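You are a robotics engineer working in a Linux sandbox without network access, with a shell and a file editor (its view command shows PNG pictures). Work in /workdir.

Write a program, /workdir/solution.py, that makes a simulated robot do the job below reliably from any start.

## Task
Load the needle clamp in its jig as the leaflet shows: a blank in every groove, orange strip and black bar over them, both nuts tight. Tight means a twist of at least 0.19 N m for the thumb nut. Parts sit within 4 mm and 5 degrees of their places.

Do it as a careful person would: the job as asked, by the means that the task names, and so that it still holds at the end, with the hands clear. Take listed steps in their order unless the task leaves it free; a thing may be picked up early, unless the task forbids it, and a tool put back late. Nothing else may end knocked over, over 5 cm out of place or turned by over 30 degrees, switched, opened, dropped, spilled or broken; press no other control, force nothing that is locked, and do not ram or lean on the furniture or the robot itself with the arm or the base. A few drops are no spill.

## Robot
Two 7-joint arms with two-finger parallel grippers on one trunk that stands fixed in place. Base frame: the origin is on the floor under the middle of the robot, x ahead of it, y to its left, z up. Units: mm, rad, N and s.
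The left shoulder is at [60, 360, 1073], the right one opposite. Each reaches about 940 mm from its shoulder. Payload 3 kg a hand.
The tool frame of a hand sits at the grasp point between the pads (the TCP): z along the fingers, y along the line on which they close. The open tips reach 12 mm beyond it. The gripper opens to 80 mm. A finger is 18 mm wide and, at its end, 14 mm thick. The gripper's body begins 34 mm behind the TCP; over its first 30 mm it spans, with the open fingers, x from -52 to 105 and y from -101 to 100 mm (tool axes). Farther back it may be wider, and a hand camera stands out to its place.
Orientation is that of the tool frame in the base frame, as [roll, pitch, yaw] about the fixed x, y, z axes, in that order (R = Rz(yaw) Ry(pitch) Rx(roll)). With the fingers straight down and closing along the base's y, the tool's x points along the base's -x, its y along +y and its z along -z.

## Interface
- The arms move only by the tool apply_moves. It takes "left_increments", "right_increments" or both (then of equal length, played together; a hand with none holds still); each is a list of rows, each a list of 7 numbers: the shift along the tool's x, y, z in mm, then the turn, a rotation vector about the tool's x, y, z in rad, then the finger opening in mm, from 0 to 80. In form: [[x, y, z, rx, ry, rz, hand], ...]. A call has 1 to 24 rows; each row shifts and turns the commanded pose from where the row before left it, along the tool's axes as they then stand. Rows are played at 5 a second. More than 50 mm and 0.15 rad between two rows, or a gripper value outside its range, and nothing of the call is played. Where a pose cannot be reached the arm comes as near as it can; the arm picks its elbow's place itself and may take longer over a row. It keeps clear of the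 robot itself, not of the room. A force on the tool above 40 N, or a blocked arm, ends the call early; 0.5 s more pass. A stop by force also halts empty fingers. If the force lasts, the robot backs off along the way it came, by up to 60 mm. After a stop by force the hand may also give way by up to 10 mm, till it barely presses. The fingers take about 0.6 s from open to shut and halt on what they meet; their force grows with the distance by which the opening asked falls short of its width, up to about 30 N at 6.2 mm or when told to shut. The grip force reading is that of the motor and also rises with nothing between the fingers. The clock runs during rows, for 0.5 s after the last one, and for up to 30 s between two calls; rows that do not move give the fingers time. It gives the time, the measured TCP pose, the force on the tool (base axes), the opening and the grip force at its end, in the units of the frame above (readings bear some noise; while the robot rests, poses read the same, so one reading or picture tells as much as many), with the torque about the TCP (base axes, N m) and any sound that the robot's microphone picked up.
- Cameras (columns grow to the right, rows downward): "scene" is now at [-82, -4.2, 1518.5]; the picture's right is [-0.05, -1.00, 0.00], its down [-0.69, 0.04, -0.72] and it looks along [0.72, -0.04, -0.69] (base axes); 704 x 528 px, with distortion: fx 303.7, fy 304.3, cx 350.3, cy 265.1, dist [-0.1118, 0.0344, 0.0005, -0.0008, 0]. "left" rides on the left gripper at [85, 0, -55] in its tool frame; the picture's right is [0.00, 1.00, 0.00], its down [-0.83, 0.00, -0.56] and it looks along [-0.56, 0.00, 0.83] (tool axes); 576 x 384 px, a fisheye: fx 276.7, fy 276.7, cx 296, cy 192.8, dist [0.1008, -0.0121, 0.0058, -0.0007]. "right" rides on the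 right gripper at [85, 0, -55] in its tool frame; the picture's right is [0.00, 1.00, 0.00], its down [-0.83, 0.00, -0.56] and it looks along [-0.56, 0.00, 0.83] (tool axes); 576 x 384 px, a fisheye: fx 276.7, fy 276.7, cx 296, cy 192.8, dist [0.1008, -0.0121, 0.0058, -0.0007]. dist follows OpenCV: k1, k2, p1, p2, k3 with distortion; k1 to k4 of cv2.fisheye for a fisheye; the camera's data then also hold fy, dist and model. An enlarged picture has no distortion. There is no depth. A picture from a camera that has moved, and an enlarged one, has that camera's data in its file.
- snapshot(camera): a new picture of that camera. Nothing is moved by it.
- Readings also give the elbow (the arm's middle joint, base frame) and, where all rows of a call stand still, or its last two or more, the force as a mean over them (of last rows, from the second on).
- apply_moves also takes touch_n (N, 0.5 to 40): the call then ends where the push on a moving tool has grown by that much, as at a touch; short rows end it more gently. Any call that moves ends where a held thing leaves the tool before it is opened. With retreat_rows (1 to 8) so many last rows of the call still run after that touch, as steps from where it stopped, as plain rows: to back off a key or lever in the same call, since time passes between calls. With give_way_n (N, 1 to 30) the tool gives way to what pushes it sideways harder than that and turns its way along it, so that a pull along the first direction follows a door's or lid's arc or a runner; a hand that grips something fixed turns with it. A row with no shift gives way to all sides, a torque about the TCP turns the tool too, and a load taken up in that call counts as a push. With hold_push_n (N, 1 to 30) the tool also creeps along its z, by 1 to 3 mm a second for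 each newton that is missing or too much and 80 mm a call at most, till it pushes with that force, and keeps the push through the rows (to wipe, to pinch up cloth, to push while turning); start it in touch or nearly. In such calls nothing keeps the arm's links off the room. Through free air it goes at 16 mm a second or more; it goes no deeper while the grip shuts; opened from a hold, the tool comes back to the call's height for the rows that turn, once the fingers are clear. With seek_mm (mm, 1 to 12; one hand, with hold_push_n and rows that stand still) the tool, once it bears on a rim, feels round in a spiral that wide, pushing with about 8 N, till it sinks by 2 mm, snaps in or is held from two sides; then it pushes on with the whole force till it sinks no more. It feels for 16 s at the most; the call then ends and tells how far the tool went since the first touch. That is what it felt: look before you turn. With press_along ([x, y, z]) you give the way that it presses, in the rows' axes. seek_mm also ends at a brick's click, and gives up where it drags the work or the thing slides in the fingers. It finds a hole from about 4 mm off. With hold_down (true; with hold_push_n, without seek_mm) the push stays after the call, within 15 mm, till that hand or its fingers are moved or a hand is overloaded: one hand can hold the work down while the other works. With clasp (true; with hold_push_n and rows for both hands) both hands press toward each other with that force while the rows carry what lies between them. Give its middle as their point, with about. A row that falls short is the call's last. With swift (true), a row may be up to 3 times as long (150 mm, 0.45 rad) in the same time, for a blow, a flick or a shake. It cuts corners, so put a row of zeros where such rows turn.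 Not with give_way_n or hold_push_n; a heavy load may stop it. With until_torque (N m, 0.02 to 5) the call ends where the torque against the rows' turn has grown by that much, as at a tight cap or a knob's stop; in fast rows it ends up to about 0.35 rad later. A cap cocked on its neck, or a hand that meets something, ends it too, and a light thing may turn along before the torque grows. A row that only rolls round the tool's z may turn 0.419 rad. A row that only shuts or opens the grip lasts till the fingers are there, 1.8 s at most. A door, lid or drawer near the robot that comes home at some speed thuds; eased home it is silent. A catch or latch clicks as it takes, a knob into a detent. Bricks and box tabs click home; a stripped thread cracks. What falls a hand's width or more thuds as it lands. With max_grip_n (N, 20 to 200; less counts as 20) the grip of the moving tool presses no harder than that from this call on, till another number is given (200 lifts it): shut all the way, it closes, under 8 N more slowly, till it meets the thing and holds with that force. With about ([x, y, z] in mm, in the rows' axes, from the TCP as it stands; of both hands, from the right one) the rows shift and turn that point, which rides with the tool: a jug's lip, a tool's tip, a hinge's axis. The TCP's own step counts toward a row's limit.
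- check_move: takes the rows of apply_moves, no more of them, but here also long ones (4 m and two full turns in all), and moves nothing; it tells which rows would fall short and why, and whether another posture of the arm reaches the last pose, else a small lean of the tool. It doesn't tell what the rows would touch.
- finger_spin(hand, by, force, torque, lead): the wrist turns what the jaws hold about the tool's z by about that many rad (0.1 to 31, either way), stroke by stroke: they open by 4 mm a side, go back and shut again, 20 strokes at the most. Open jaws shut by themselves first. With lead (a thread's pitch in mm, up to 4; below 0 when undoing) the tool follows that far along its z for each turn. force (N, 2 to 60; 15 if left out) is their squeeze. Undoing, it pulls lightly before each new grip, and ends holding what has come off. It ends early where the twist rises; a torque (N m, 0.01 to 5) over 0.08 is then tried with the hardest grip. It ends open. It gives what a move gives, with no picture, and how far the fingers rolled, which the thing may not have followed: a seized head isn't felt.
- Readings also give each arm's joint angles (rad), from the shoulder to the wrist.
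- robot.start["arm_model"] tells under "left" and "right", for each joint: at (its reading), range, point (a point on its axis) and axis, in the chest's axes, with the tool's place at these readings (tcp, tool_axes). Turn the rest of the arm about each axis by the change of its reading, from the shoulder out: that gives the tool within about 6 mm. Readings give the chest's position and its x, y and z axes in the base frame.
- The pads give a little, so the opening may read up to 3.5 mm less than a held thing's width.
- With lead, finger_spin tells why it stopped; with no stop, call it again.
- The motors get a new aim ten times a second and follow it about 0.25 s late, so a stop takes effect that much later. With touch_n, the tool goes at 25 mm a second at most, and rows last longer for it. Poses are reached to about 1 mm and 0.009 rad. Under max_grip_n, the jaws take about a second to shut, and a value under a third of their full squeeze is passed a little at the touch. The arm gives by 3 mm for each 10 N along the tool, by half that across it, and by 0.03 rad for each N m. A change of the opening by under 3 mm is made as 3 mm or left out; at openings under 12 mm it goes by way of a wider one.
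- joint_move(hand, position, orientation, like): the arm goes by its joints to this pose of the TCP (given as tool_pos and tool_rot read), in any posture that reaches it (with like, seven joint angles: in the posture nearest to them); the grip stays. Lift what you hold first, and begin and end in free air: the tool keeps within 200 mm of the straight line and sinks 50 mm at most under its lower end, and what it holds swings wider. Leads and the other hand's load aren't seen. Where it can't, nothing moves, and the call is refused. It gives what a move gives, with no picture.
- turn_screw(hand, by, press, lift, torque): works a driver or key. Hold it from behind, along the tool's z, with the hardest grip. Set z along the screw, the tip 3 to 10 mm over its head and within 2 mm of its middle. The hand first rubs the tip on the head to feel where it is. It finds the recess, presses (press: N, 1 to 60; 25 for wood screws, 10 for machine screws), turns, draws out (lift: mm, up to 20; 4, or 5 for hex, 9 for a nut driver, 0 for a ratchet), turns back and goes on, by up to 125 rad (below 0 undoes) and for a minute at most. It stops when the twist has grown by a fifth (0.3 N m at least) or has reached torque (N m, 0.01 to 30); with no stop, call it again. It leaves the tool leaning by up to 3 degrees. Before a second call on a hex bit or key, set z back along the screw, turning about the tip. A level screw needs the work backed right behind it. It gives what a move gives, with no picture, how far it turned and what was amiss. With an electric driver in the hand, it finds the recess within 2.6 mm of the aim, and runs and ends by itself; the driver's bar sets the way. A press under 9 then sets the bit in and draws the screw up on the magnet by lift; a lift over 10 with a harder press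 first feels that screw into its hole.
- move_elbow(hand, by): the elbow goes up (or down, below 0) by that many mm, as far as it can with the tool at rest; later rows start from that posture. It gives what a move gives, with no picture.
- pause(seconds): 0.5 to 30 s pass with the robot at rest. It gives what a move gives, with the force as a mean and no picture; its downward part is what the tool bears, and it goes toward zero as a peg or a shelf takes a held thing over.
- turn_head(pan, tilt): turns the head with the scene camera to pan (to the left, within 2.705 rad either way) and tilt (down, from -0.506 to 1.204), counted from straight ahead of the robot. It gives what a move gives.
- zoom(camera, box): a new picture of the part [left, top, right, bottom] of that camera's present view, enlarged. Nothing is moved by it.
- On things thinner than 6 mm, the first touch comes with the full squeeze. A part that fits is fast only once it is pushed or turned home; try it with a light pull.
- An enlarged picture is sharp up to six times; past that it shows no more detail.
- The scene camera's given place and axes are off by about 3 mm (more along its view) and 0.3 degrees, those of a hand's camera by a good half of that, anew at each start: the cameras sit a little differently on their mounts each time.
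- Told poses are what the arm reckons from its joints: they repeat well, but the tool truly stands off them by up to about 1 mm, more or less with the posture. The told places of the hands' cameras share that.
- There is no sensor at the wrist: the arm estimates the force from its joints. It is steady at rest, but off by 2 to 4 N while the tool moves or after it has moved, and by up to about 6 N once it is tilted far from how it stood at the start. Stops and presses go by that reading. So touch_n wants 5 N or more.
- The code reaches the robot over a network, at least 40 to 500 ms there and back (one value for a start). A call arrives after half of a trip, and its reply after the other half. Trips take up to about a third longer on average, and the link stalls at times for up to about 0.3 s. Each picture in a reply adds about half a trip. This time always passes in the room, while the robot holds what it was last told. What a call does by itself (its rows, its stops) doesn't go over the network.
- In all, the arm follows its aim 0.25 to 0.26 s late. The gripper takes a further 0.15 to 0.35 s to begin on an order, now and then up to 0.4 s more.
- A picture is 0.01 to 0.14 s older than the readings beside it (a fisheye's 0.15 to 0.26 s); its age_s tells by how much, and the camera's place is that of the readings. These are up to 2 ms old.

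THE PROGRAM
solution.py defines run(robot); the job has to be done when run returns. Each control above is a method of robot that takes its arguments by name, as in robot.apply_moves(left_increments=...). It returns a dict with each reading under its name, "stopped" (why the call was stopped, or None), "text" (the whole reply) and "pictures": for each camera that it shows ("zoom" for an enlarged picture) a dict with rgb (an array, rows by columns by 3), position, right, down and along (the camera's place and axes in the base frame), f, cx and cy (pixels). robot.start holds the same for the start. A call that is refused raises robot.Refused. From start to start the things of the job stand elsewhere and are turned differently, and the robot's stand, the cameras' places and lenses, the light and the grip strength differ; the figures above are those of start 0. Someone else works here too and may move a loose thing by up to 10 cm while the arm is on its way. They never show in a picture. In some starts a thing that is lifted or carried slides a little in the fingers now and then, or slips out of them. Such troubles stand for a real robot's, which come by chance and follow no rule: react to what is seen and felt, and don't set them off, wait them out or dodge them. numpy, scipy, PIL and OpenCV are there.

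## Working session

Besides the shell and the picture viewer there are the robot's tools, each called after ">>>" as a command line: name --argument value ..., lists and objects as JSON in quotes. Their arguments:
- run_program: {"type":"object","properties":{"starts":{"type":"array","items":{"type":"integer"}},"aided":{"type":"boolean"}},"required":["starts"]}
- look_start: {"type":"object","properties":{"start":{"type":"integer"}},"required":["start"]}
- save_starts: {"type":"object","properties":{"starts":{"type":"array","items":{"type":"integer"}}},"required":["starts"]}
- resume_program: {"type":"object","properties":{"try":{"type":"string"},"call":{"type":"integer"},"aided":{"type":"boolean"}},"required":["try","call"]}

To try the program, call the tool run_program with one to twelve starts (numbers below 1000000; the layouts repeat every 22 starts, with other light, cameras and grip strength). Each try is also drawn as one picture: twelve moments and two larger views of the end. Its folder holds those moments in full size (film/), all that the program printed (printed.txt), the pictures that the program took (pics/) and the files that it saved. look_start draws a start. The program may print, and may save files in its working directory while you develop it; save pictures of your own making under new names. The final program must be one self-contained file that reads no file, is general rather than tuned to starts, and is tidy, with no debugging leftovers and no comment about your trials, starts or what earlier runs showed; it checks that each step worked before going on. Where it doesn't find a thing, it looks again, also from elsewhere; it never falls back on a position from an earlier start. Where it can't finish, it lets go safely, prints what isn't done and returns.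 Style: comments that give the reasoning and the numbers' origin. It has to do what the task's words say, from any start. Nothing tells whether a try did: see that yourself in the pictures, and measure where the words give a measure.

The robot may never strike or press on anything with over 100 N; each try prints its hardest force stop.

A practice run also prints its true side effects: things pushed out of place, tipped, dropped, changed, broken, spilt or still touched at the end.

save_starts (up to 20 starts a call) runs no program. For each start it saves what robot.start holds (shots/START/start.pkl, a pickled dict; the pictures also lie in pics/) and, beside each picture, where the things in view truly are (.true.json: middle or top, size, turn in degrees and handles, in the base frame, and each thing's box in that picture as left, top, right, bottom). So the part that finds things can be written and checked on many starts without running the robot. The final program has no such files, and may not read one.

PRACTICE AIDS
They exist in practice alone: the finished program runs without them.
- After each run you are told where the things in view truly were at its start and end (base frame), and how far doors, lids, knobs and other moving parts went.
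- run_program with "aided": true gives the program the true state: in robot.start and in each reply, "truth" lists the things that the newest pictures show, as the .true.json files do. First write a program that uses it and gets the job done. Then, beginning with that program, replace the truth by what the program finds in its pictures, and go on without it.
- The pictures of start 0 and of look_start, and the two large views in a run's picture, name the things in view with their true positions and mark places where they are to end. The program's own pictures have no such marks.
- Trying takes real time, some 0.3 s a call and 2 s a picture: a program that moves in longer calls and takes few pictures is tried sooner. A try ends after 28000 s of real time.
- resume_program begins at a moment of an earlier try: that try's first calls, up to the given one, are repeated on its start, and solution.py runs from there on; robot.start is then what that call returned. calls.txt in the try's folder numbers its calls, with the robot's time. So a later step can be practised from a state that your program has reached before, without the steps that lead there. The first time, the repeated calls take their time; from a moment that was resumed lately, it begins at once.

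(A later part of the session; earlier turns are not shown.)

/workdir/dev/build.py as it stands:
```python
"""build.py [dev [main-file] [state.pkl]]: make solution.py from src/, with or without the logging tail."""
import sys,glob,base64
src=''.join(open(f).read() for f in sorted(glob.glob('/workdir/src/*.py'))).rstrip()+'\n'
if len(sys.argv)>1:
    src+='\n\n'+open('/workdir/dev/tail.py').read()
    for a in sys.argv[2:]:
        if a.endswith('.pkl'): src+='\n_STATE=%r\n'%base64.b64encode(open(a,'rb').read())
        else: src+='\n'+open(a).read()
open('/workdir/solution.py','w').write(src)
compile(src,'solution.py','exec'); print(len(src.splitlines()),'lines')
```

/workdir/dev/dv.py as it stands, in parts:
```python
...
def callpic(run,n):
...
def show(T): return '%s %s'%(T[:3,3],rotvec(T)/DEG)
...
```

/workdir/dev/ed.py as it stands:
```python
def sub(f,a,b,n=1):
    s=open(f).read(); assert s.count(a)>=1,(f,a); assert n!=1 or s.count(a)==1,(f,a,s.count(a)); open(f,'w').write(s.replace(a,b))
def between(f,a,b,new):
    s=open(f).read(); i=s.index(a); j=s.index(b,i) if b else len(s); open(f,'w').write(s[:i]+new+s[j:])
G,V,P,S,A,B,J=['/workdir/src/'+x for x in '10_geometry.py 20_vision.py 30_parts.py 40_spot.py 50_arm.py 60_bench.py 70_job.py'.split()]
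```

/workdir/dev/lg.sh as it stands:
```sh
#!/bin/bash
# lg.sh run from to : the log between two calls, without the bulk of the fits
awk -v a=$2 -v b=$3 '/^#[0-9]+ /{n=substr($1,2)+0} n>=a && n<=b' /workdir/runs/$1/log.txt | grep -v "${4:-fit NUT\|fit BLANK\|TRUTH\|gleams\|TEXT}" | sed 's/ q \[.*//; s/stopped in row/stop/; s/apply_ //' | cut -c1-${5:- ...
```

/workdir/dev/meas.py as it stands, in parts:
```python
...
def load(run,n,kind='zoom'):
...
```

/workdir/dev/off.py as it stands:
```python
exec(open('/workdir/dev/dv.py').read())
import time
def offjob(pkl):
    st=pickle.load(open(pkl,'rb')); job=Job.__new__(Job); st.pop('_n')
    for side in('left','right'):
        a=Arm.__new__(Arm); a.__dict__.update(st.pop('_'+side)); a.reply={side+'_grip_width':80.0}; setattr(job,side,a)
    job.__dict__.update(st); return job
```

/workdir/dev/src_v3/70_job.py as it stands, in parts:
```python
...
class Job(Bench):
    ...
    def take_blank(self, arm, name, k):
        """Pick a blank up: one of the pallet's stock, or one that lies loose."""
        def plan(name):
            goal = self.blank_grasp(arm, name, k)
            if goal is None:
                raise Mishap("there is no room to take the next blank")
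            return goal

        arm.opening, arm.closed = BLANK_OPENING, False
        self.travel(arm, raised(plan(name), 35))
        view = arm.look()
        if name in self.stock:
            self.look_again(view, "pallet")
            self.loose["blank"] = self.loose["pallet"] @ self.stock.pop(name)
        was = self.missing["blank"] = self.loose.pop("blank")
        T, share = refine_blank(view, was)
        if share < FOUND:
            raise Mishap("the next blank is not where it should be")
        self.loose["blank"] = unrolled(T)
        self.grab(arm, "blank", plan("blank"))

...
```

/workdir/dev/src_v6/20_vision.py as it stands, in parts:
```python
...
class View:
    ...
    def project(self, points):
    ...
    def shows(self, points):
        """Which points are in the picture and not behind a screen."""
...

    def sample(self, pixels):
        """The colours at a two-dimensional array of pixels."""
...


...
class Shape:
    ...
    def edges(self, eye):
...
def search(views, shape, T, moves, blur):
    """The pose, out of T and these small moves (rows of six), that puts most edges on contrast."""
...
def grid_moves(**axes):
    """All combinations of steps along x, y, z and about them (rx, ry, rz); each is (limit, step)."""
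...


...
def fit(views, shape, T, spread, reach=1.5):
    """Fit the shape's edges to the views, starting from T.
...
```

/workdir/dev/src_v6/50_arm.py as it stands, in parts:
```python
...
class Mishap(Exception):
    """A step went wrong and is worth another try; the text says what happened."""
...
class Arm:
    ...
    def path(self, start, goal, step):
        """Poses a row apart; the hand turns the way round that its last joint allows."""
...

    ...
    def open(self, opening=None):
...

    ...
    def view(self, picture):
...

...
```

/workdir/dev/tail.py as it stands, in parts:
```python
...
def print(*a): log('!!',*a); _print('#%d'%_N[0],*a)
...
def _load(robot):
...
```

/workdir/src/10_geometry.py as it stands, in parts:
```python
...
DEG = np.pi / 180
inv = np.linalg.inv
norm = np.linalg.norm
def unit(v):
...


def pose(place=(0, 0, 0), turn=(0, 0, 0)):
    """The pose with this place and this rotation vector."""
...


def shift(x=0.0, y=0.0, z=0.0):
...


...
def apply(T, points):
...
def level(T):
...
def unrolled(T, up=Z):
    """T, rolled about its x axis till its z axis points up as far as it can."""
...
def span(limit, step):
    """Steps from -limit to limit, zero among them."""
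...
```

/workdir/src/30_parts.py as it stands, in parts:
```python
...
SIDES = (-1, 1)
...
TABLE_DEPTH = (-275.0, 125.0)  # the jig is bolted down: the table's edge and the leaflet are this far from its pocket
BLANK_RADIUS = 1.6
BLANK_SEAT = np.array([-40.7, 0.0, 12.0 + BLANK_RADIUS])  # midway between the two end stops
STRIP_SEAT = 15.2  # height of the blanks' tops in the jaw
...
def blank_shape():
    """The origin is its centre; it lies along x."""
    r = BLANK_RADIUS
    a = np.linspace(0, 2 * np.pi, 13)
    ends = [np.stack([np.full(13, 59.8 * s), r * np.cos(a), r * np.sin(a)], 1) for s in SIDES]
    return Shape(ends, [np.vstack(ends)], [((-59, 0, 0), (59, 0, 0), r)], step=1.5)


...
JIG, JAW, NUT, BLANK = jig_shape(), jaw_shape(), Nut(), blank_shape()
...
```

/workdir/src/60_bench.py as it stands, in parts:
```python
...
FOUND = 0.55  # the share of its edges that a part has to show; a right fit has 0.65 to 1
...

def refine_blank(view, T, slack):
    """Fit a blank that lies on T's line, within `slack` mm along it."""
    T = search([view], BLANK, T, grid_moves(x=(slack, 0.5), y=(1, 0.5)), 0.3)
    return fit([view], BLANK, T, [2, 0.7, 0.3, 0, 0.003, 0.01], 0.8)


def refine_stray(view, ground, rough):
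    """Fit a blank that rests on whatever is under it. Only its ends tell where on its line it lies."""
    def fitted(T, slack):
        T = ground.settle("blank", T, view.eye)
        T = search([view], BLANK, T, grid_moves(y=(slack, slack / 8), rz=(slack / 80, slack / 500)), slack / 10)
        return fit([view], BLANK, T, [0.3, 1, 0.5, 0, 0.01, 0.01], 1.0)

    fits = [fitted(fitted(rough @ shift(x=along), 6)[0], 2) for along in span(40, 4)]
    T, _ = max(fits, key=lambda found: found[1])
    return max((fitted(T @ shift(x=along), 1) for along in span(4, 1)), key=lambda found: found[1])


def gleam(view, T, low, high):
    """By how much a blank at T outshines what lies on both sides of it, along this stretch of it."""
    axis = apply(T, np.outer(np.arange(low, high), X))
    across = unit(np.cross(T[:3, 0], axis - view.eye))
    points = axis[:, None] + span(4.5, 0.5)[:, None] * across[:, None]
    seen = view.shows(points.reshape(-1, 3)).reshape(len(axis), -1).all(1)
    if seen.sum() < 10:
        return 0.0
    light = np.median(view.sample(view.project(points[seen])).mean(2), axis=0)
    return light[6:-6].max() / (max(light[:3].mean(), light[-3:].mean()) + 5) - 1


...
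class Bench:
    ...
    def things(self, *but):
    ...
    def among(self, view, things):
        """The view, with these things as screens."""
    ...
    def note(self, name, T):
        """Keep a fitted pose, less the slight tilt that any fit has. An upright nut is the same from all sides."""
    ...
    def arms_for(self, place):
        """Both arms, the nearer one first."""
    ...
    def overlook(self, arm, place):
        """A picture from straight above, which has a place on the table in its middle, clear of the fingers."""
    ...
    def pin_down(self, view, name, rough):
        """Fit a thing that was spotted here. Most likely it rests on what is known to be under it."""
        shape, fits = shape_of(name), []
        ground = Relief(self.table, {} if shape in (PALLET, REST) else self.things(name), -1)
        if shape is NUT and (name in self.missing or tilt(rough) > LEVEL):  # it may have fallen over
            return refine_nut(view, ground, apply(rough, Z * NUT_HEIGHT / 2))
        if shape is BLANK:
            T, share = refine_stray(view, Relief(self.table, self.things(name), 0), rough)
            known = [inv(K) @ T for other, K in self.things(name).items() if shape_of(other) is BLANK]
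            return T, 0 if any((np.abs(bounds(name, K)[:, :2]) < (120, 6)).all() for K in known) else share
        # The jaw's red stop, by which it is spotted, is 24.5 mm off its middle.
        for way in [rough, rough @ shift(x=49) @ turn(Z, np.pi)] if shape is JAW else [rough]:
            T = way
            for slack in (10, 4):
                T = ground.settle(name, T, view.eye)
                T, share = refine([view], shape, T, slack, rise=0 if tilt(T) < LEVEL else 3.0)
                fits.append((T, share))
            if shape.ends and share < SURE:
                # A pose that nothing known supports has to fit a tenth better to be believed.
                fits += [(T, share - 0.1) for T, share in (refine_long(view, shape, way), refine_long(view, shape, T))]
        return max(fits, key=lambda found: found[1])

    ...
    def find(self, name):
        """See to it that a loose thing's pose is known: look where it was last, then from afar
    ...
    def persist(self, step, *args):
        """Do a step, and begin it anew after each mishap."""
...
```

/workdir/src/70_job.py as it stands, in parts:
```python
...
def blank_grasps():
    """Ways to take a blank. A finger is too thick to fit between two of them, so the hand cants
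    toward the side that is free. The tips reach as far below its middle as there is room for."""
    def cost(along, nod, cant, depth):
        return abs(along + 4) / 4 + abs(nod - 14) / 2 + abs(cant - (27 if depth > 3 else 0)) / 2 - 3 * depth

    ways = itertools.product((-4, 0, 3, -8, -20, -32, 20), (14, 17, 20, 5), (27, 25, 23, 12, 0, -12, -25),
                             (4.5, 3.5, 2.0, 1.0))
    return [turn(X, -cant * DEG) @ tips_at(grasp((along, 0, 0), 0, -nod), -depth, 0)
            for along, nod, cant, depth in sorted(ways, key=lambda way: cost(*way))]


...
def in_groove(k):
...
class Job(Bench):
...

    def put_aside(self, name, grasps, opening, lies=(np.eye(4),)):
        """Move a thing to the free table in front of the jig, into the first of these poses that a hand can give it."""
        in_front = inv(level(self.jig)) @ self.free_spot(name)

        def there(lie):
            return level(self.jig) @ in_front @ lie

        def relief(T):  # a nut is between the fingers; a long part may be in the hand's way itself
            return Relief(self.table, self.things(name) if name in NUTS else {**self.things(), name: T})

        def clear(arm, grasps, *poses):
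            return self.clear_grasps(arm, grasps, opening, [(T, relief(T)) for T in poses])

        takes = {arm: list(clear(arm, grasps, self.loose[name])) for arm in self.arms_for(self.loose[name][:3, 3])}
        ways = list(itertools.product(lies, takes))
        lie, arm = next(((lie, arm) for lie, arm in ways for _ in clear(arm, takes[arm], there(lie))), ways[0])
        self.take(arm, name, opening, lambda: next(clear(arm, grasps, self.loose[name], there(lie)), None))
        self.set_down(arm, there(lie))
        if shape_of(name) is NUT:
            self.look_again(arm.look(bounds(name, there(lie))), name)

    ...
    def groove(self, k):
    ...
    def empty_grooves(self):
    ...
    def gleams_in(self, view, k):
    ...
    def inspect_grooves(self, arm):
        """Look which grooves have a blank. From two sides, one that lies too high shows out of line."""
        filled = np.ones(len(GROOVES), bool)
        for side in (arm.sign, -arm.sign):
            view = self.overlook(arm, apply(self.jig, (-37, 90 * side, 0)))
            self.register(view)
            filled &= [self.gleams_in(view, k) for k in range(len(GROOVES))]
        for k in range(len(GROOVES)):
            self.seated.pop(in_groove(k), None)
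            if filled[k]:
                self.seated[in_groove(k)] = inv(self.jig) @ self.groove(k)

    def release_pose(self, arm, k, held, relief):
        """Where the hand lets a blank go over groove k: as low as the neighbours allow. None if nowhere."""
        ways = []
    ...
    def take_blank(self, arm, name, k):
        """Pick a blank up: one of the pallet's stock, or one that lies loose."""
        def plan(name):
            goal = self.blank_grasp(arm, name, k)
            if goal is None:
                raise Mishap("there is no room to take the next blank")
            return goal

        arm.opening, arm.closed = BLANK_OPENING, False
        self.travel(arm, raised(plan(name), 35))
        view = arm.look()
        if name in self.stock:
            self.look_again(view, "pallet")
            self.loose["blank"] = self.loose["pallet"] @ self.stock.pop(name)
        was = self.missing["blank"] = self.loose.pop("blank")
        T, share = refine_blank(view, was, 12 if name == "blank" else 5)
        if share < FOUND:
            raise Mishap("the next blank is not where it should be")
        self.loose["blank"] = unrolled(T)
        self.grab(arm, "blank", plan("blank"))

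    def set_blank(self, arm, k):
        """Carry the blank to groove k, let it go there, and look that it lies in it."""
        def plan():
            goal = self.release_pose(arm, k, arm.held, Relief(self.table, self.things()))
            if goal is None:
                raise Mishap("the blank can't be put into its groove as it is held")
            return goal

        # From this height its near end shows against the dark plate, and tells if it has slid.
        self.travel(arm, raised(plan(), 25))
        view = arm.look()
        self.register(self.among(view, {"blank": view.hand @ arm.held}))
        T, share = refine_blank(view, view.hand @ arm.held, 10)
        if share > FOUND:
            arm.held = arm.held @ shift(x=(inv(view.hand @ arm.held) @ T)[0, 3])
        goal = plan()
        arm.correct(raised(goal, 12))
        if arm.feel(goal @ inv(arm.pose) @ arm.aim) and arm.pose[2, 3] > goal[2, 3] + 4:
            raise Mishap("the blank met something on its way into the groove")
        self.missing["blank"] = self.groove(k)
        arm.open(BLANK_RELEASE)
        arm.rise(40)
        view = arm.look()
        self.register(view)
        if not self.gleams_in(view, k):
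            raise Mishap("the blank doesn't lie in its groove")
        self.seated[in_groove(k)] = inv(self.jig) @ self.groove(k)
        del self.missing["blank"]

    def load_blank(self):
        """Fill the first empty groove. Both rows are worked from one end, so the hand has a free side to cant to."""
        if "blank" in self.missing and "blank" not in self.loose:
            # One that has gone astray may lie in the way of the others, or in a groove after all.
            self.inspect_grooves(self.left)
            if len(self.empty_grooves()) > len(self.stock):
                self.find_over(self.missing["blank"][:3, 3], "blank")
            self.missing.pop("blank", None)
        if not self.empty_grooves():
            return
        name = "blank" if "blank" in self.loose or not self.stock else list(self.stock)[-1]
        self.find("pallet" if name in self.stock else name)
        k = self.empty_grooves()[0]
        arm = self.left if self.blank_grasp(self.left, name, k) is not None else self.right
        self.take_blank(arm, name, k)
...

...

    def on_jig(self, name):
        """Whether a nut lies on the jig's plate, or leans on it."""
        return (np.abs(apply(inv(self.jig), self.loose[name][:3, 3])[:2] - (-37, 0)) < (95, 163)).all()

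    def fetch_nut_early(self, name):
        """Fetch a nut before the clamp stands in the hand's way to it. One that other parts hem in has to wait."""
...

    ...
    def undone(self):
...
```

View /workdir/pics/m.png

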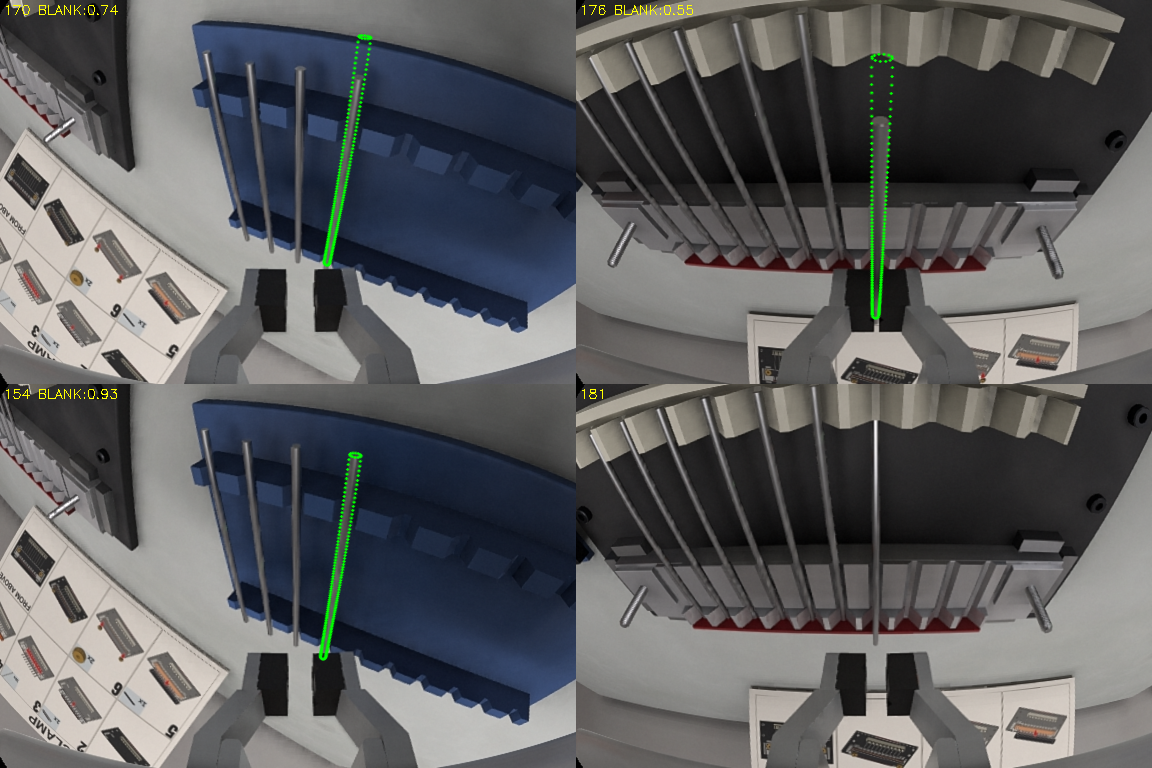

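```bash
cd /workdir; python - <<'E'
exec(open('dev/ed.py').read())
between(B,'def refine_blank','def refine_stray','''def refine_blank(view, T, slack):
    """Fit a blank that lies on T's line, within `slack` mm along it."""
    def fitted(T):
        T = search([view], BLANK, T, grid_moves(x=(2, 0.5), y=(1, 0.5)), 0.3)
        return fit([view], BLANK, T, [2, 0.7, 0.3, 0, 0.003, 0.01], 0.8)

    def merit(T, share):  # any edge across its line may pass for its end, so the points found and missed are counted
        return (share - 0.5) * view.shows(apply(T, BLANK.edges(apply(inv(T), view.eye))[0])).sum()

    return max((fitted(T @ shift(x=along)) for along in span(slack, 4)), key=lambda found: merit(*found))


''')
E
grep -n "def span" -A4 src/10_geometry.py
cat > dev/t12.py <<'E'
exec(open('dev/off.py').read())
import collections,re
runs=sorted(glob.glob('runs/035*'))[int(sys.argv[1])::2]; rng=np.random.default_rng(0)
res={'take':[],'held':[]}; t0=time.time(); k=0
for d in runs:
    F=pickle.load(open(d+'/fits.pkl','rb')); by=collections.defaultdict(list)
    job=offjob(sorted(glob.glob(d+'/state_*load_blank.pkl'))[0]); arm=job.left
    for vs,nm,T,q in F: by[vs[0][0]].append((nm,T,q))
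    for n,L in by.items():
        b=[l for l in L if l[0]=='BLANK']
        if len(b)!=1 or n>230: continue
        _,T,q=b[0]; kind='held' if T[2,3]>775 else 'take'
        arm.reply['left_grip_width']=1.7 if kind=='held' else 10
        v=arm.view(callpic(os.path.basename(d),n))
        off=rng.uniform(-6,6); U,qu=refine_blank(v,T@shift(x=off),20 if kind=='held' else 12); k+=1
        e=(inv(T)@U)[0,3]; res[kind].append((e,qu))
        if abs(e)>1.2: print(d[5:],n,kind,'old q%.2f new q%.2f err %.1f'%(q,qu,e),flush=True)
for kind,r in res.items(): r=np.array(r); print(kind,len(r),'sd %.2f'%np.std(np.clip(r[:,0],-2,2)),'q',np.percentile(r[:,1],[0,5,50]))
print((time.time()-t0)/k)
E
(timeout 500 python dev/t12.py 0 > /tmp/a0 2>&1 & timeout 500 python dev/t12.py 1 > /tmp/a1 2>&1; wait); cat /tmp/a0 /tmp/a1
```

```text
98:def span(limit, step):
99-    """Steps from -limit to limit, zero among them."""
100-    n = int(round(limit / step))
101-    return np.arange(-n, n + 1) * step
102-
035_start154 107 held old q0.96 new q0.89 err -14.2
035_start154 179 take old q0.85 new q0.88 err 3.9
035_start156 121 held old q0.92 new q0.85 err -14.6
035_start156 134 held old q0.79 new q0.73 err -15.5
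035_start156 193 take old q0.82 new q0.86 err 4.9
035_start158 154 take old q0.85 new q0.91 err 8.3
035_start158 180 take old q0.77 new q0.83 err 8.1
035_start160 90 held old q0.90 new q0.85 err -16.6
035_start162 99 held old q0.87 new q0.79 err -15.9
035_start162 138 held old q0.91 new q0.81 err -16.0
take 60 sd 0.52 q [0.81 0.82 0.91]
held 60 sd 0.58 q [0.73 0.81 0.91]
0.24562246998151144
035_start155 170 take old q0.74 new q0.78 err 8.9
035_start155 176 held old q0.55 new q0.70 err 11.6
035_start155 183 take old q0.73 new q0.80 err 8.6
035_start155 196 take old q0.82 new q0.88 err 11.4
035_start157 130 held old q0.93 new q0.84 err -15.8
035_start157 150 take old q0.68 new q0.71 err 8.9
035_start157 176 take old q0.80 new q0.85 err 9.8
035_start157 189 take old q0.82 new q0.84 err 10.8
035_start159 128 take old q0.84 new q0.87 err 5.6
035_start159 134 held old q0.96 new q0.86 err -14.6
035_start159 141 take old q0.83 new q0.86 err 7.6
035_start159 180 take old q0.86 new q0.88 err 1.5
035_start161 114 held old q0.82 new q0.80 err -12.4
035_start161 127 held old q0.94 new q0.88 err -12.3
035_start161 140 held old q0.84 new q0.79 err -23.5
035_start161 153 held old q0.96 new q0.86 err -15.4
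035_start161 192 held old q0.80 new q0.75 err -13.6
035_start161 218 held old q0.62 new q0.63 err -15.0
035_start163 106 held old q0.79 new q0.84 err -2.8
035_start163 113 take old q0.91 new q0.93 err 1.8
035_start163 165 take old q0.84 new q0.85 err 1.7
035_start163 178 take old q0.85 new q0.90 err 8.6
035_start163 204 take old q0.80 new q0.85 err 5.8
035_start165 198 held old q0.90 new q0.84 err -13.8
take 62 sd 0.77 q [0.71 0.78 0.9 ]
held 61 sd 0.78 q [0.63 0.79 0.92]
0.24576751197256694
```

```bash
cd /workdir; python - <<'E'
exec(open('dev/ed.py').read())
between(B,'def refine_blank','def refine_stray','''def slices(view, T, xs):
    """The colours across a blank at these places along it, to 4.5 mm either side, and which of them are in view."""
    axis = apply(T, np.outer(xs, X))
    across = unit(np.cross(T[:3, 0], axis - view.eye))
    points = axis[:, None] + span(4.5, 0.5)[:, None] * across[:, None]
    return view.sample(view.project(points)), view.shows(points.reshape(-1, 3)).reshape(len(axis), -1).all(1)


def refine_blank(view, T, slack):
    """Fit a blank that lies on T's line, within `slack` mm along it. The camera is on the side of its -x end."""
    def fitted(T, slack):
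        T = search([view], BLANK, T, grid_moves(x=(slack, 0.5), y=(1, 0.5)), 0.3)
        return fit([view], BLANK, T, [slack, 0.7, 0.3, 0, 0.003, 0.01], 0.8)

    # Any edge across its line may pass for its end. So that is put where it stops standing out from both sides.
    T, shifts = fitted(T, 0)[0], np.arange(-slack, slack + 10, 0.5)
    colours, seen = slices(view, T, shifts - BLANK_END)
    sides = colours[:, None, [3, 4, -5, -4]].reshape(len(shifts), 2, 1, 2, 3).mean(3)
    contrast = norm(colours[:, None, 7:-7] - sides, axis=3).min(1).max(1)
    votes = seen * (np.minimum(contrast / np.median(contrast[shifts > slack]), 0.8) - 0.4)
    return fitted(T @ shift(x=shifts[np.argmin(np.cumsum(votes))]), 1.5)


''')
between(B,'''    axis = apply(T, np.outer(np.arange(low, high), X))''','''    return light[6:-6].max()''','''    colours, seen = slices(view, T, np.arange(low, high))
    if seen.sum() < 10:
        return 0.0
    light = np.median(colours[seen].mean(2), axis=0)
''')
sub(P,'BLANK_RADIUS = 1.6\n','BLANK_RADIUS, BLANK_END = 1.6, 59.8\n')
sub(P,'np.full(13, 59.8 * s)','np.full(13, BLANK_END * s)')
E
(timeout 500 python dev/t12.py 0 > /tmp/a0 2>&1 & timeout 500 python dev/t12.py 1 > /tmp/a1 2>&1; wait); cat /tmp/a0 /tmp/a1 | head -40
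```

```text
035_start154 81 held old q0.96 new q0.80 err -18.7
035_start154 94 held old q0.96 new q0.87 err -13.6
035_start154 107 held old q0.96 new q0.89 err -14.1
035_start154 120 held old q0.97 new q0.81 err -14.6
035_start154 133 held old q0.83 new q0.75 err -14.9
035_start154 146 held old q0.92 new q0.82 err -13.9
035_start156 95 held old q0.97 new q0.69 err -19.5
035_start156 108 held old q0.96 new q0.79 err -13.9
035_start156 121 held old q0.92 new q0.81 err -14.7
035_start156 134 held old q0.79 new q0.74 err -15.4
035_start156 147 held old q0.91 new q0.69 err -17.6
035_start156 160 held old q0.87 new q0.70 err -17.0
035_start156 199 held old q0.84 new q0.76 err -12.5
035_start158 82 held old q0.91 new q0.73 err -18.5
035_start158 95 held old q0.97 new q0.82 err -14.2
035_start158 108 held old q0.97 new q0.77 err -15.3
035_start158 121 held old q0.96 new q0.80 err -14.8
035_start158 134 held old q0.96 new q0.83 err -15.4
035_start158 147 held old q0.95 new q0.83 err -13.3
035_start160 90 held old q0.90 new q0.85 err -16.7
035_start160 103 held old q0.99 new q0.83 err -16.3
035_start160 116 held old q0.88 new q0.73 err -16.8
035_start160 129 held old q0.89 new q0.72 err -15.8
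035_start160 142 held old q0.95 new q0.83 err -16.2
035_start160 155 held old q0.97 new q0.84 err -16.4
035_start162 86 held old q0.94 new q0.72 err -18.7
035_start162 99 held old q0.87 new q0.77 err -15.9
035_start162 112 held old q0.92 new q0.71 err -15.7
035_start162 125 held old q0.82 new q0.75 err -16.5
035_start162 138 held old q0.91 new q0.78 err -16.1
035_start162 151 held old q0.95 new q0.81 err -16.0
035_start164 78 held old q0.97 new q0.76 err -16.2
035_start164 91 held old q0.95 new q0.82 err -15.1
035_start164 104 held old q0.96 new q0.82 err -15.4
035_start164 117 held old q0.95 new q0.76 err -14.9
035_start164 130 held old q0.97 new q0.78 err -15.1
035_start164 169 held old q0.89 new q0.75 err -18.8
take 60 sd 0.18 q [0.8  0.82 0.91]
held 60 sd 0.93 q [0.69 0.71 0.82]
0.06931719581286112
```

```bash
cd /workdir; cat > dev/t13.py <<'E'
exec(open('dev/off.py').read())
import collections,re
runs=sorted(glob.glob('runs/035*')+glob.glob('runs/031*'))[int(sys.argv[1])::2]; out=[]
for d in runs:
    F=pickle.load(open(d+'/fits.pkl','rb')); by=collections.defaultdict(list)
    job=offjob(sorted(glob.glob(d+'/state_*load_blank.pkl'))[0]); arm=job.left
    for vs,nm,T,q in F: by[vs[0][0]].append((nm,T,q))
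    for n,L in by.items():
        b=[l for l in L if l[0]=='BLANK']
        if len(b)!=1 or n>230 or ('155' in d and n in(170,176)): continue
        _,T,q=b[0]; kind='held' if T[2,3]>775 else 'take'
        arm.reply['left_grip_width']=1.7 if kind=='held' else 10
        v=arm.view(callpic(os.path.basename(d),n))
        xs=np.arange(-25,35,0.5); c,seen=slices(v,T,xs-BLANK_END); out.append((d,n,kind,c,seen))
pickle.dump(out,open('/tmp/sl%s.pkl'%sys.argv[1],'wb'))
E
(python dev/t13.py 0 & python dev/t13.py 1; wait); python - <<'E'
import pickle,numpy as np,cv2
np.set_printoptions(precision=2,suppress=True)
D=pickle.load(open('/tmp/sl0.pkl','rb'))+pickle.load(open('/tmp/sl1.pkl','rb')); xs=np.arange(-25,35,0.5)
for kind in('take','held'):
    a=[];b=[];w=[]
    for d,n,k,c,seen in D:
        if k!=kind: continue
        core=c[:,8:-8].mean(1); ch=np.linalg.norm(core[3:]-core[:-3],axis=1)/((core[3:]+core[:-3]).mean(1)/2+15); x=xs[:-3]+0.75
        a.append(ch[(x>3)].max()); m=(x>-4)&(x<3); b.append(ch[m].max()); w.append(x[m][ch[m].argmax()])
    print(kind,len(a),'inner',np.percentile(a,[50,90,99,100]),'end',np.percentile(b,[0,1,10,50]),'where',np.percentile(w,[0,10,50,90,100]))
ims=[cv2.resize(np.clip(c,0,255).astype('u1')[...,::-1],None,fx=2,fy=3) for d,n,k,c,s in D[::7]]
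cv2.imwrite('pics/m.png',np.vstack([np.hstack(ims[:32]),np.hstack(ims[32:64])]))
E
```

```text
take 241 inner [0.11 0.15 0.18 0.23] end [0.39 0.43 0.5  0.66] where [-1.75 -0.75 -0.75 -0.25  1.25]
held 240 inner [0.06 0.09 0.12 0.26] end [0.72 0.98 1.16 1.38] where [-3.75 -2.75 -1.25 -1.25  0.75]
```

View /workdir/pics/m.png

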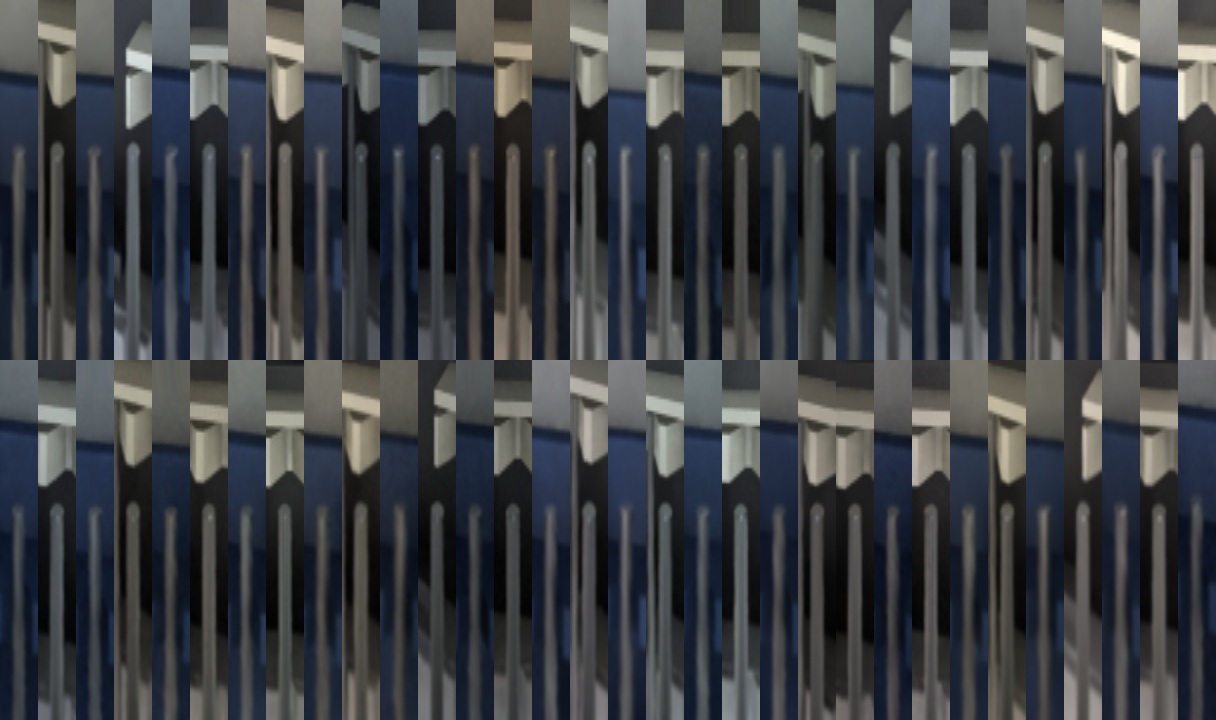

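```bash
cd /workdir; python - <<'E'
exec(open('dev/ed.py').read())
between(B,'def refine_blank','def refine_stray','''def refine_blank(view, T):
    """Fit a blank that lies on T's line, within 20 mm along it. The camera is on the side of its -x end."""
    def fitted(T, slack):
        T = search([view], BLANK, T, grid_moves(x=(slack, 0.5), y=(1, 0.5)), 0.3)
        return fit([view], BLANK, T, [slack, 0.7, 0.3, 0, 0.003, 0.01], 0.8)

    # It hides the edges under it. So going out along its middle, the first sharp change of colour is its end:
    # over 1.5 mm, that is 0.4 of the brightness or more, where sheen and shadows stay under 0.27.
    T, shifts = fitted(T, 0)[0], -span(22, 0.5)
    core = slices(view, T, shifts - BLANK_END)[0][:, 8:-8].mean(1)
    ends = shifts[2:-1][norm(core[3:] - core[:-3], axis=1) > 0.33 * (core[2:-1].mean(1) + 15)]
    return fitted(T @ shift(x=ends[0]), 2) if len(ends) else fitted(T, 5)


def refine_line(views, T):
    """Fit a blank's height and slope to views from both sides of it."""
    for height, slope in ((10, 0.3), (3, 0.08)):
        moves = grid_moves(y=(2, 0.5), z=(height, height / 12), ry=(slope, slope / 15), rz=(0.03, 0.015))
        T = search(views, BLANK, T, moves, height / 16)
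    return fit(views, BLANK, T, [0, 1, 1, 0, 0.02, 0.01], 0.8)


''')
sub(J,'refine_blank(view, was, 12 if name == "blank" else 5)','refine_blank(view, was)')
sub(J,'refine_blank(view, view.hand @ arm.held, 10)','refine_blank(view, view.hand @ arm.held)')
sub(J,'''        self.find("pallet" if name in self.stock else name)
''','''        if name in self.stock:
            self.find("pallet")
        else:
            self.find_stray()
''')
sub(J,'''    def load_blank(self):''','''    def find_stray(self):
        """Find a blank that lies loose. One picture doesn't tell what it leans on, so it is seen from both sides."""
        self.find("blank")
        T = self.loose["blank"]
        arm = self.arms_for(T[:3, 3])[0]
        views = [self.overlook(arm, apply(level(T), 60 * side * Y)) for side in SIDES]
        T, share = refine_line([self.among(view, self.things("blank")) for view in views], T)
        if share > FOUND:
            self.loose["blank"] = unrolled(T)

    def load_blank(self):''')
E
sed -i 's/refine_blank(v,T@shift(x=off),20 if kind==.held. else 12)/refine_blank(v,T@shift(x=off))/; s/rng.uniform(-6,6)/rng.uniform(-8,8)/' dev/t12.py
(timeout 500 python dev/t12.py 0 > /tmp/a0 2>&1 & timeout 500 python dev/t12.py 1 > /tmp/a1 2>&1; wait); cat /tmp/a0 /tmp/a1 | head -30
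cat > dev/t14.py <<'E'
exec(open('dev/off.py').read())
run='035_start155'; job=offjob(f'runs/{run}/state_284_load_blank.pkl')
ns=[n for n in pickle.load(open(f'runs/{run}/pics.pkl','rb')) if 284<n<293]; print(ns)
views=[job.among(job.left.view(callpic(run,n)),job.things('blank')) for n in ns[:2]]; print([v.eye for v in views])
for p,r in (([780.3,-21.37,770.65],[0,0,0.37]),([767.54,-21.63,767.44],[0,4.41,0.72]),([791.55,-22.57,762.83],[0.11,-9.39,0.1])):
    t=time.time(); T,q=refine_line(views,pose(p,np.array(r)*DEG)); print(show(T),q,'z at 787: %.1f'%(T[2,3]+(787-T[0,3])*T[2,0]/T[0,0]),time.time()-t)
E
python dev/t14.py; grep -n "def unrolled" -A8 src/10_geometry.py
```

```text
take 60 sd 0.11 q [0.79 0.82 0.91]
held 60 sd 0.10 q [0.77 0.82 0.91]
0.07181827227274577
035_start155 170 take old q0.74 new q0.83 err 11.7
035_start155 176 held old q0.55 new q0.70 err 11.6
035_start163 106 held old q0.79 new q0.84 err -2.7
035_start163 165 take old q0.84 new q0.85 err 1.7
take 62 sd 0.33 q [0.66 0.77 0.89]
held 61 sd 0.39 q [0.67 0.77 0.93]
0.07529321143297645
[287, 289]
[array([732.52,  42.08, 946.5 ]), array([ 732.91, -138.22,  946.8 ])]
[780.41 -23.09 761.68] [ 0.04 -9.46 -0.68] 0.8519736842105263 z at 787: 762.8 0.5576698780059814
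[767.08 -22.75 759.25] [ 0.03 -8.79  0.1 ] 0.753731343283582 z at 787: 762.3 0.5228283405303955
[791.54 -22.87 762.94] [ 0.14 -8.66 -0.23] 0.8238805970149253 z at 787: 762.2 0.562126636505127
89:def unrolled(T, up=Z):
90-    """T, rolled about its x axis till its z axis points up as far as it can."""
91-    return T @ turn(X, np.arctan2(-T[:3, 1] @ up, T[:3, 2] @ up))
92-
93-
94-def wrap(angle, period=2 * np.pi):
95-    return (angle + period / 2) % period - period / 2
96-
97-
```

```bash
cd /workdir; awk 'length>120' src/*.py; cat > dev/m_res2.py <<'E'
def _main(robot):
    job=_load(robot)
    try: job.persist(job.cover_blanks)
    except Stuck as stuck: print(f"Stopped: {stuck}.")
    print(job.undone())
E
ls runs/035_start155/state_2*; python dev/build.py dev dev/m_res2.py runs/035_start155/state_225_cover_blanks.pkl; sed -n 225,228p runs/035_start155/calls.txt | cut -c1-150
```

```text
runs/035_start155/state_207_load_blank.pkl
runs/035_start155/state_225_cover_blanks.pkl
runs/035_start155/state_225_load_blank.pkl
runs/035_start155/state_284_load_blank.pkl
2055 lines
225 473.0 s snapshot
226 479.4 s apply_moves
227 480.4 s apply_moves
228 480.6 s snapshot
```

>>> resume_program --try "035_start155" --call 225

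```text
start 155: the program ran to its end; ended at 753 s after 100 calls; force stops 0; side effects: none; picture: runs/036_start155/film.png
truly, at the start (base frame, mm): grooved clamp jaw middle [623.0, -386.0, 761.0], turned -93.0 degrees; needle blank middle [672.0, 339.0, 762.0], turned -64.0 degrees; needle blank middle [681.0, 323.0, 762.0], turned -64.0 degrees; needle blank middle [690.0, 307.0, 762.0], turned -64.0 degrees; needle blank middle [696.0, 290.0, 762.0], turned -64.0 degrees; needle blank middle [705.0, 275.0, 762.0], turned -64.0 degrees; needle blank middle [714.0, 259.0, 762.0], turned -64.0 degrees; needle blank middle [720.0, 242.0, 762.0], turned -64.0 degrees; needle blank middle [729.0, 226.0, 762.0], turned -64.0 degrees; needle blank middle [738.0, 211.0, 762.0], turned -64.0 degrees; needle blank middle [744.0, 194.0, 762.0], turned -64.0 degrees; pressure strip middle [718.0, -319.0, 763.0], turned -85.0 degrees; clamp bar middle [778.0, -314.0, 765.0], turned -85.0 degrees; thumb nut middle [851.0, -274.0, 746.0], turned -97.0 degrees; thumb nut middle [907.0, -269.0, 746.0], turned -80.0 degrees; blank pallet middle [709.0, 267.0, 752.0], turned -64.0 degrees
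truly, at the end (base frame, mm): grooved clamp jaw middle [816.0, -50.0, 771.0], turned -90.0 degrees; needle blank middle [777.0, -131.0, 764.0], turned -90.0 degrees; needle blank middle [776.0, -113.0, 764.0], turned -90.0 degrees; needle blank middle [775.0, -95.0, 764.0], turned -90.0 degrees; needle blank middle [775.0, -77.0, 764.0], turned -90.0 degrees; needle blank middle [776.0, -59.0, 764.0], turned -90.0 degrees; needle blank middle [776.0, -40.0, 764.0], turned 90.0 degrees; needle blank middle [787.0, -22.0, 763.0], turned -90.0 degrees; needle blank middle [776.0, -5.0, 764.0], turned -90.0 degrees; needle blank middle [776.0, 13.0, 764.0], turned -90.0 degrees; needle blank middle [777.0, 31.0, 764.0], turned -90.0 degrees; pressure strip middle [718.0, -319.0, 763.0], turned -85.0 degrees; clamp bar middle [778.0, -314.0, 765.0], turned -85.0 degrees; thumb nut middle [639.0, -49.0, 746.0], turned -98.0 degrees; thumb nut middle [638.0, -114.0, 746.0], turned -80.0 degrees; blank pallet middle [709.0, 266.0, 752.0], turned -64.0 degrees
#247 reach
#247 Mishap: the right hand didn't get where it was sent (it fell short).
#288 Mishap: the fingers didn't get the blank.
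#313 Mishap: there is no room to take the next blank.
#317 Mishap: there is no room to take the next blank.
#321 Mishap: there is no room to take the next blank.
#325 Mishap: there is no room to take the next blank.
#325 Stopped: there is no room to take the next blank.
#325 ['blank in groove 6 is not in place', 'strip is not in place', 'bar is not in place', 'nut 0 is not in place', 'nut 1 is not in place', 'nut 0 is not tight', 'nut 1 is not tight']
```

```bash
cd /workdir; dev/lg.sh 036_start155 226 318 "TRUTH\|TEXT\|fit shape\|fit BLANK\|gleams\|checkpoint" 125 | awk '/^#/{n=substr($1,2)+0; if(!((n>=243&&n<=248)||(n>=283&&n<=289))) next} {print}' | sed 's/ F\[.*//' | head -40; grep -B2 -A1 "no room" runs/036_start155/log.txt | grep "fit BLANK" | cut -c1-110; grep -B8 "^#286\|^#287" runs/036_start155/log.txt | grep "fit BLANK" | cut -c1-110 | sort -u
```

```text
   find_in ('blank', 228, False, '')
   find_in ('blank', 231, False, '')
   find_in ('blank', 233, False, '')
   find_in ('blank', 235, False, '')
   find_in ('blank', 239, False, '')
#243 t540 r rows13  -> [ 749.2 -350.   853.7] w79.8 g0
   find_in ('blank', 244, True, '[ 775.11 -137.12  770.86] [ 0.    0.   -0.07]')
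#246 t552 r rows24  -> [ 499.7 -340.3  946.4] w79.8 g0
#247 t554 r rows13  -> [ 497.8 -341.4  943.4] w79.8 g0
!! reach
!! Mishap: the right hand didn't get where it was sent (it fell short).
#248 t555 r rows2  -> [ 497.6 -341.3  949.3] w79.8 g0
   find_in ('blank', 261, True, '[788.07 -20.59 763.04] [ -0.02 -12.09  -0.23]')
   find_in ('blank', 271, True, '[783.38 -21.04 763.2 ] [0.   0.   0.24]')
#283 t658 r rows2  -> [ 500.  -330.2 1039.8] w79.8 g0
#284 t661 l rows15  -> [799.8 -21.3 816.6] w9.4 g0
#286 t663 l rows2  -> [796.7 -23.  804.6] w9.4 g0
#287 t667 l rows18 {'touch_n': 7.0} -> [797.1 -22.9 780.2] w9.4 g0
#288 t668 l rows1  -> [797.1 -22.7 781. ] w0.0 g28
!! Mishap: the fingers didn't get the blank.
#289 t669 l rows2  -> [796.6 -23.  810.6] w0.0 g29
   find_in ('blank', 300, True, '[767.39 -21.41 766.66] [-0.04  3.71  0.81]')
!! Mishap: there is no room to take the next blank.
!! Mishap: there is no room to take the next blank.
   fit BLANK [311, 313] [767.01 -21.89 759.46] [ 0.   -6.71 -0.16] q0.83 moved [-0.    0.03  0.46] 284:0.83
   fit BLANK [315, 317] [766.86 -21.54 760.72] [-0.01 -6.57 -0.19] q0.81 moved [-0.   -0.15  0.1 ] 284:0.80
   fit BLANK [319, 321] [766.93 -21.71 760.22] [-0.01 -6.75 -0.18] q0.80 moved [-0.   -0.16  0.58] 284:0.80
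   fit BLANK [323, 325] [766.86 -21.57 761.06] [-0.02 -8.03 -0.07] q0.81 moved [-0.    0.14 -0.07] 284:0.81
   fit BLANK [279, 281] [783.26 -21.28 765.58] [  0.1  -11.84   0.44] q0.96 moved [-0.   -0.23 -0.28] 318:0.96
   fit BLANK [285] [779.77 -23.16 764.71] [  0.06 -11.83   0.3 ] q0.68 moved [-0.6   0.12 -0.04] 154:0.68
   fit BLANK [285] [783.29 -22.8  765.49] [  0.12 -11.83  -0.26] q0.62 moved [-0.   -0.52 -0.09] 158:0.61
```

```bash
cd /workdir; python - <<'E'
exec(open('dev/ed.py').read())
between(B,'def refine_blank','def refine_line','''def end_shift(view, T):
    """How far along T's line, within 20 mm, a blank lies by its -x end. None if that end doesn't show."""
    # It hides the edges under it. So going out along its middle, the first sharp change of colour is its end:
    # over 1.5 mm, that is 0.4 of the brightness or more, where sheen and shadows stay under 0.27.
    shifts = -span(22, 0.5)
    core = slices(view, T, shifts - BLANK_END)[0][:, 8:-8].mean(1)
    return next(iter(shifts[2:-1][norm(core[3:] - core[:-3], axis=1) > 0.33 * (core[2:-1].mean(1) + 15)]), None)


def refine_blank(view, T):
    """Fit a blank that lies on T's line, seen from the side of its -x end."""
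    def fitted(T, slack):
        T = search([view], BLANK, T, grid_moves(x=(slack, 0.5), y=(1, 0.5)), 0.3)
        return fit([view], BLANK, T, [slack, 0.7, 0.3, 0, 0.003, 0.01], 0.8)

    T = fitted(T, 0)[0]
    along = end_shift(view, T)
    return fitted(T, 5) if along is None else fitted(T @ shift(x=along), 2)


''')
E
cat > dev/t15.py <<'E'
exec(open('dev/off.py').read())
import collections,re
runs=sorted(glob.glob('runs/035*')+glob.glob('runs/031*'))[int(sys.argv[1])::2]; out=[]
for d in runs:
    sts=sorted(glob.glob(d+'/state_*load_blank.pkl')); ns=pickle.load(open(d+'/pics.pkl','rb'))
    for f in sts[1:]:
        n=int(f.split('state_')[1][:3]); job=offjob(f)
        if n not in ns or 'blank' in job.missing or n>224: continue
        k=10-len(job.empty_grooves())-1
        job.left.reply['left_grip_width']=7; v=job.left.view(callpic(os.path.basename(d),n))
        T,q=refine_blank(v,job.groove(k)); e=(inv(job.groove(k))@T)[0,3]; s=end_shift(v,job.groove(k)); out.append((e,q,s or 0))
        if abs(e)>4.5 or (s or 0)>4.5: print(d[5:],n,k,'e %.1f q %.2f'%(e,q),s)
print(len(out),np.percentile(out,[0,5,50,95,100],axis=0).T)
E
(python dev/t15.py 0 >/tmp/a0 2>&1 & python dev/t15.py 1 >/tmp/a1 2>&1; wait); head -20 /tmp/a0; head -20 /tmp/a1
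```

```text
108 [[-2.22 -1.82 -0.75  1.71  2.87]
 [ 0.65  0.68  0.77  0.86  0.92]
 [-2.   -1.5   0.5   2.    2.5 ]]
035_start155 181 6 e 5.3 q 0.70 None
108 [[-2.5  -1.85 -0.56  1.28  5.27]
 [ 0.66  0.69  0.77  0.87  0.93]
 [-2.   -1.    0.5   1.82  2.5 ]]
```

```bash
cd /workdir; python - <<'E'
exec(open('dev/ed.py').read())
sub(J,'''        if not self.gleams_in(view, k):
            raise''','''        # Between its end stops it has 4 mm of play either way; further off, it lies on one of them.
        along = (inv(self.groove(k)) @ refine_blank(view, self.groove(k))[0])[0, 3]
        if abs(along) > 3.5 or not self.gleams_in(view, k):
            raise''')
sub(J,'''            self.seated.pop(in_groove(k), None)
            if filled[k]:
                self.seated[in_groove(k)] = inv(self.jig) @ self.groove(k)
''','''            if filled[k]:
                self.seated[in_groove(k)] = inv(self.jig) @ self.groove(k)
            elif in_groove(k) in self.seated:
                self.missing["blank"] = self.jig @ self.seated.pop(in_groove(k))
''')
sub(J,'''        arm = self.arms_for(T[:3, 3])[0]
        views = [self.overlook(arm, apply(level(T)''','''        arm = self.left if self.on_jig("blank") else self.arms_for(T[:3, 3])[0]  # the one that will take it
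        views = [self.overlook(arm, apply(level(T)''')
sub(J,'(-4, 0, 3, -8, -20, -32, 20)','(-4, 0, 3, -8, -20, -32, 20, 32, 45)')
sub(J,'''            if goal is None:
                raise Mishap("there is no room to take the next blank")''','''            if goal is None:
                if name == "blank":
                    self.missing[name] = self.loose.pop(name)  # it may be misjudged, and is looked at anew
                raise Mishap("there is no room to take the next blank")''')
s=open(J).read(); i=s.index('    def on_jig'); j=s.index('    def fetch_nut_early'); blk=s[i:j]; s=s[:i]+s[j:]
s=s.replace('    def put_aside(',blk.replace('Whether a nut lies','Whether a loose thing lies')+'    def put_aside(',1); open(J,'w').write(s)
sub(B,'< (120, 6)).all()','< (120, 8)).all()')
E
awk 'length>120' src/*.py; python dev/build.py dev dev/m_res2.py runs/035_start155/state_225_cover_blanks.pkl
```

```text
2066 lines
```

>>> resume_program --try "035_start155" --call 225

```text
start 155: the program ran to its end; ended at 631 s after 59 calls; force stops 0; side effects: none; picture: runs/037_start155/film.png
truly, at the start (base frame, mm): grooved clamp jaw middle [623.0, -386.0, 761.0], turned -93.0 degrees; needle blank middle [672.0, 339.0, 762.0], turned -64.0 degrees; needle blank middle [681.0, 323.0, 762.0], turned -64.0 degrees; needle blank middle [690.0, 307.0, 762.0], turned -64.0 degrees; needle blank middle [696.0, 290.0, 762.0], turned -64.0 degrees; needle blank middle [705.0, 275.0, 762.0], turned -64.0 degrees; needle blank middle [714.0, 259.0, 762.0], turned -64.0 degrees; needle blank middle [720.0, 242.0, 762.0], turned -64.0 degrees; needle blank middle [729.0, 226.0, 762.0], turned -64.0 degrees; needle blank middle [738.0, 211.0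, 762.0], turned -64.0 degrees; needle blank middle [744.0, 194.0, 762.0], turned -64.0 degrees; pressure strip middle [718.0, -319.0, 763.0], turned -85.0 degrees; clamp bar middle [778.0, -314.0, 765.0], turned -85.0 degrees; thumb nut middle [851.0, -274.0, 746.0], turned -97.0 degrees; thumb nut middle [907.0, -269.0, 746.0], turned -80.0 degrees; blank pallet middle [709.0, 267.0, 752.0], turned -64.0 degrees
truly, at the end (base frame, mm): grooved clamp jaw middle [816.0, -50.0, 771.0], turned -90.0 degrees; needle blank middle [777.0, -131.0, 764.0], turned -90.0 degrees; needle blank middle [776.0, -113.0, 764.0], turned -90.0 degrees; needle blank middle [775.0, -95.0, 764.0], turned -90.0 degrees; needle blank middle [775.0, -77.0, 764.0], turned -90.0 degrees; needle blank middle [776.0, -59.0, 764.0], turned -90.0 degrees; needle blank middle [776.0, -41.0, 764.0], turned -90.0 degrees; needle blank middle [777.0, -23.0, 764.0], turned -90.0 degrees; needle blank middle [776.0, -5.0, 764.0], turned -90.0 degrees; needle blank middle [776.0, 13.0, 764.0], turned -90.0 degrees; needle blank middle [777.0, 31.0, 764.0], turned -90.0 degrees; pressure strip middle [808.0, -49.0, 768.0], turned -90.0 degrees; clamp bar middle [778.0, -314.0, 765.0], turned -85.0 degrees; thumb nut middle [639.0, -49.0, 746.0], turned -98.0 degrees; thumb nut middle [638.0, -114.0, 746.0], turned -80.0 degrees; strip rest middle [748.0, -317.0, 750.0], turned -85.0 degrees
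#284 ['bar is not in place', 'nut 0 is not in place', 'nut 1 is not in place', 'nut 0 is not tight', 'nut 1 is not tight']
```

```bash
cd /workdir; python - <<'E'
s=open('dev/m_chaos.py').read().split('\n',1)[1]
open('dev/m_chaos2.py','w').write("_KINDS={'blank':0.75}\n"+s+'''
_BAD={}; _rp=Job.release_pose; _sb=Job.set_blank
def _release_pose(self,arm,k,held,relief):
    g=_rp(self,arm,k,held,relief)
    return g if g is None or 'now' not in _BAD else shift(x=_BAD['now'],z=3)@g
def _set_blank(self,arm,k):
    if 'k' not in _BAD:
        r=np.random.default_rng(int(self.right.lens['rgb'].sum())); _BAD.update(k=int(r.integers(10)),by=float(r.choice([-11,-7,7,11,14])))
    if _BAD['k']==k:
        _BAD['k']=-1; _BAD['now']=_BAD['by']; note('bad lay',k,_BAD['by'])
    try: return _sb(self,arm,k)
    finally: _BAD.pop('now',None)
Job.release_pose=_release_pose; Job.set_blank=_set_blank
def _work(self):
    self.persist(self.survey); self.persist(self.install,'jaw'); self.persist(self.cover_blanks)
Job.work=_work
Job.undone=lambda self:[str(self.empty_grooves())]
''')
E
python dev/build.py dev dev/m_chaos2.py
```

```text
2112 lines
```

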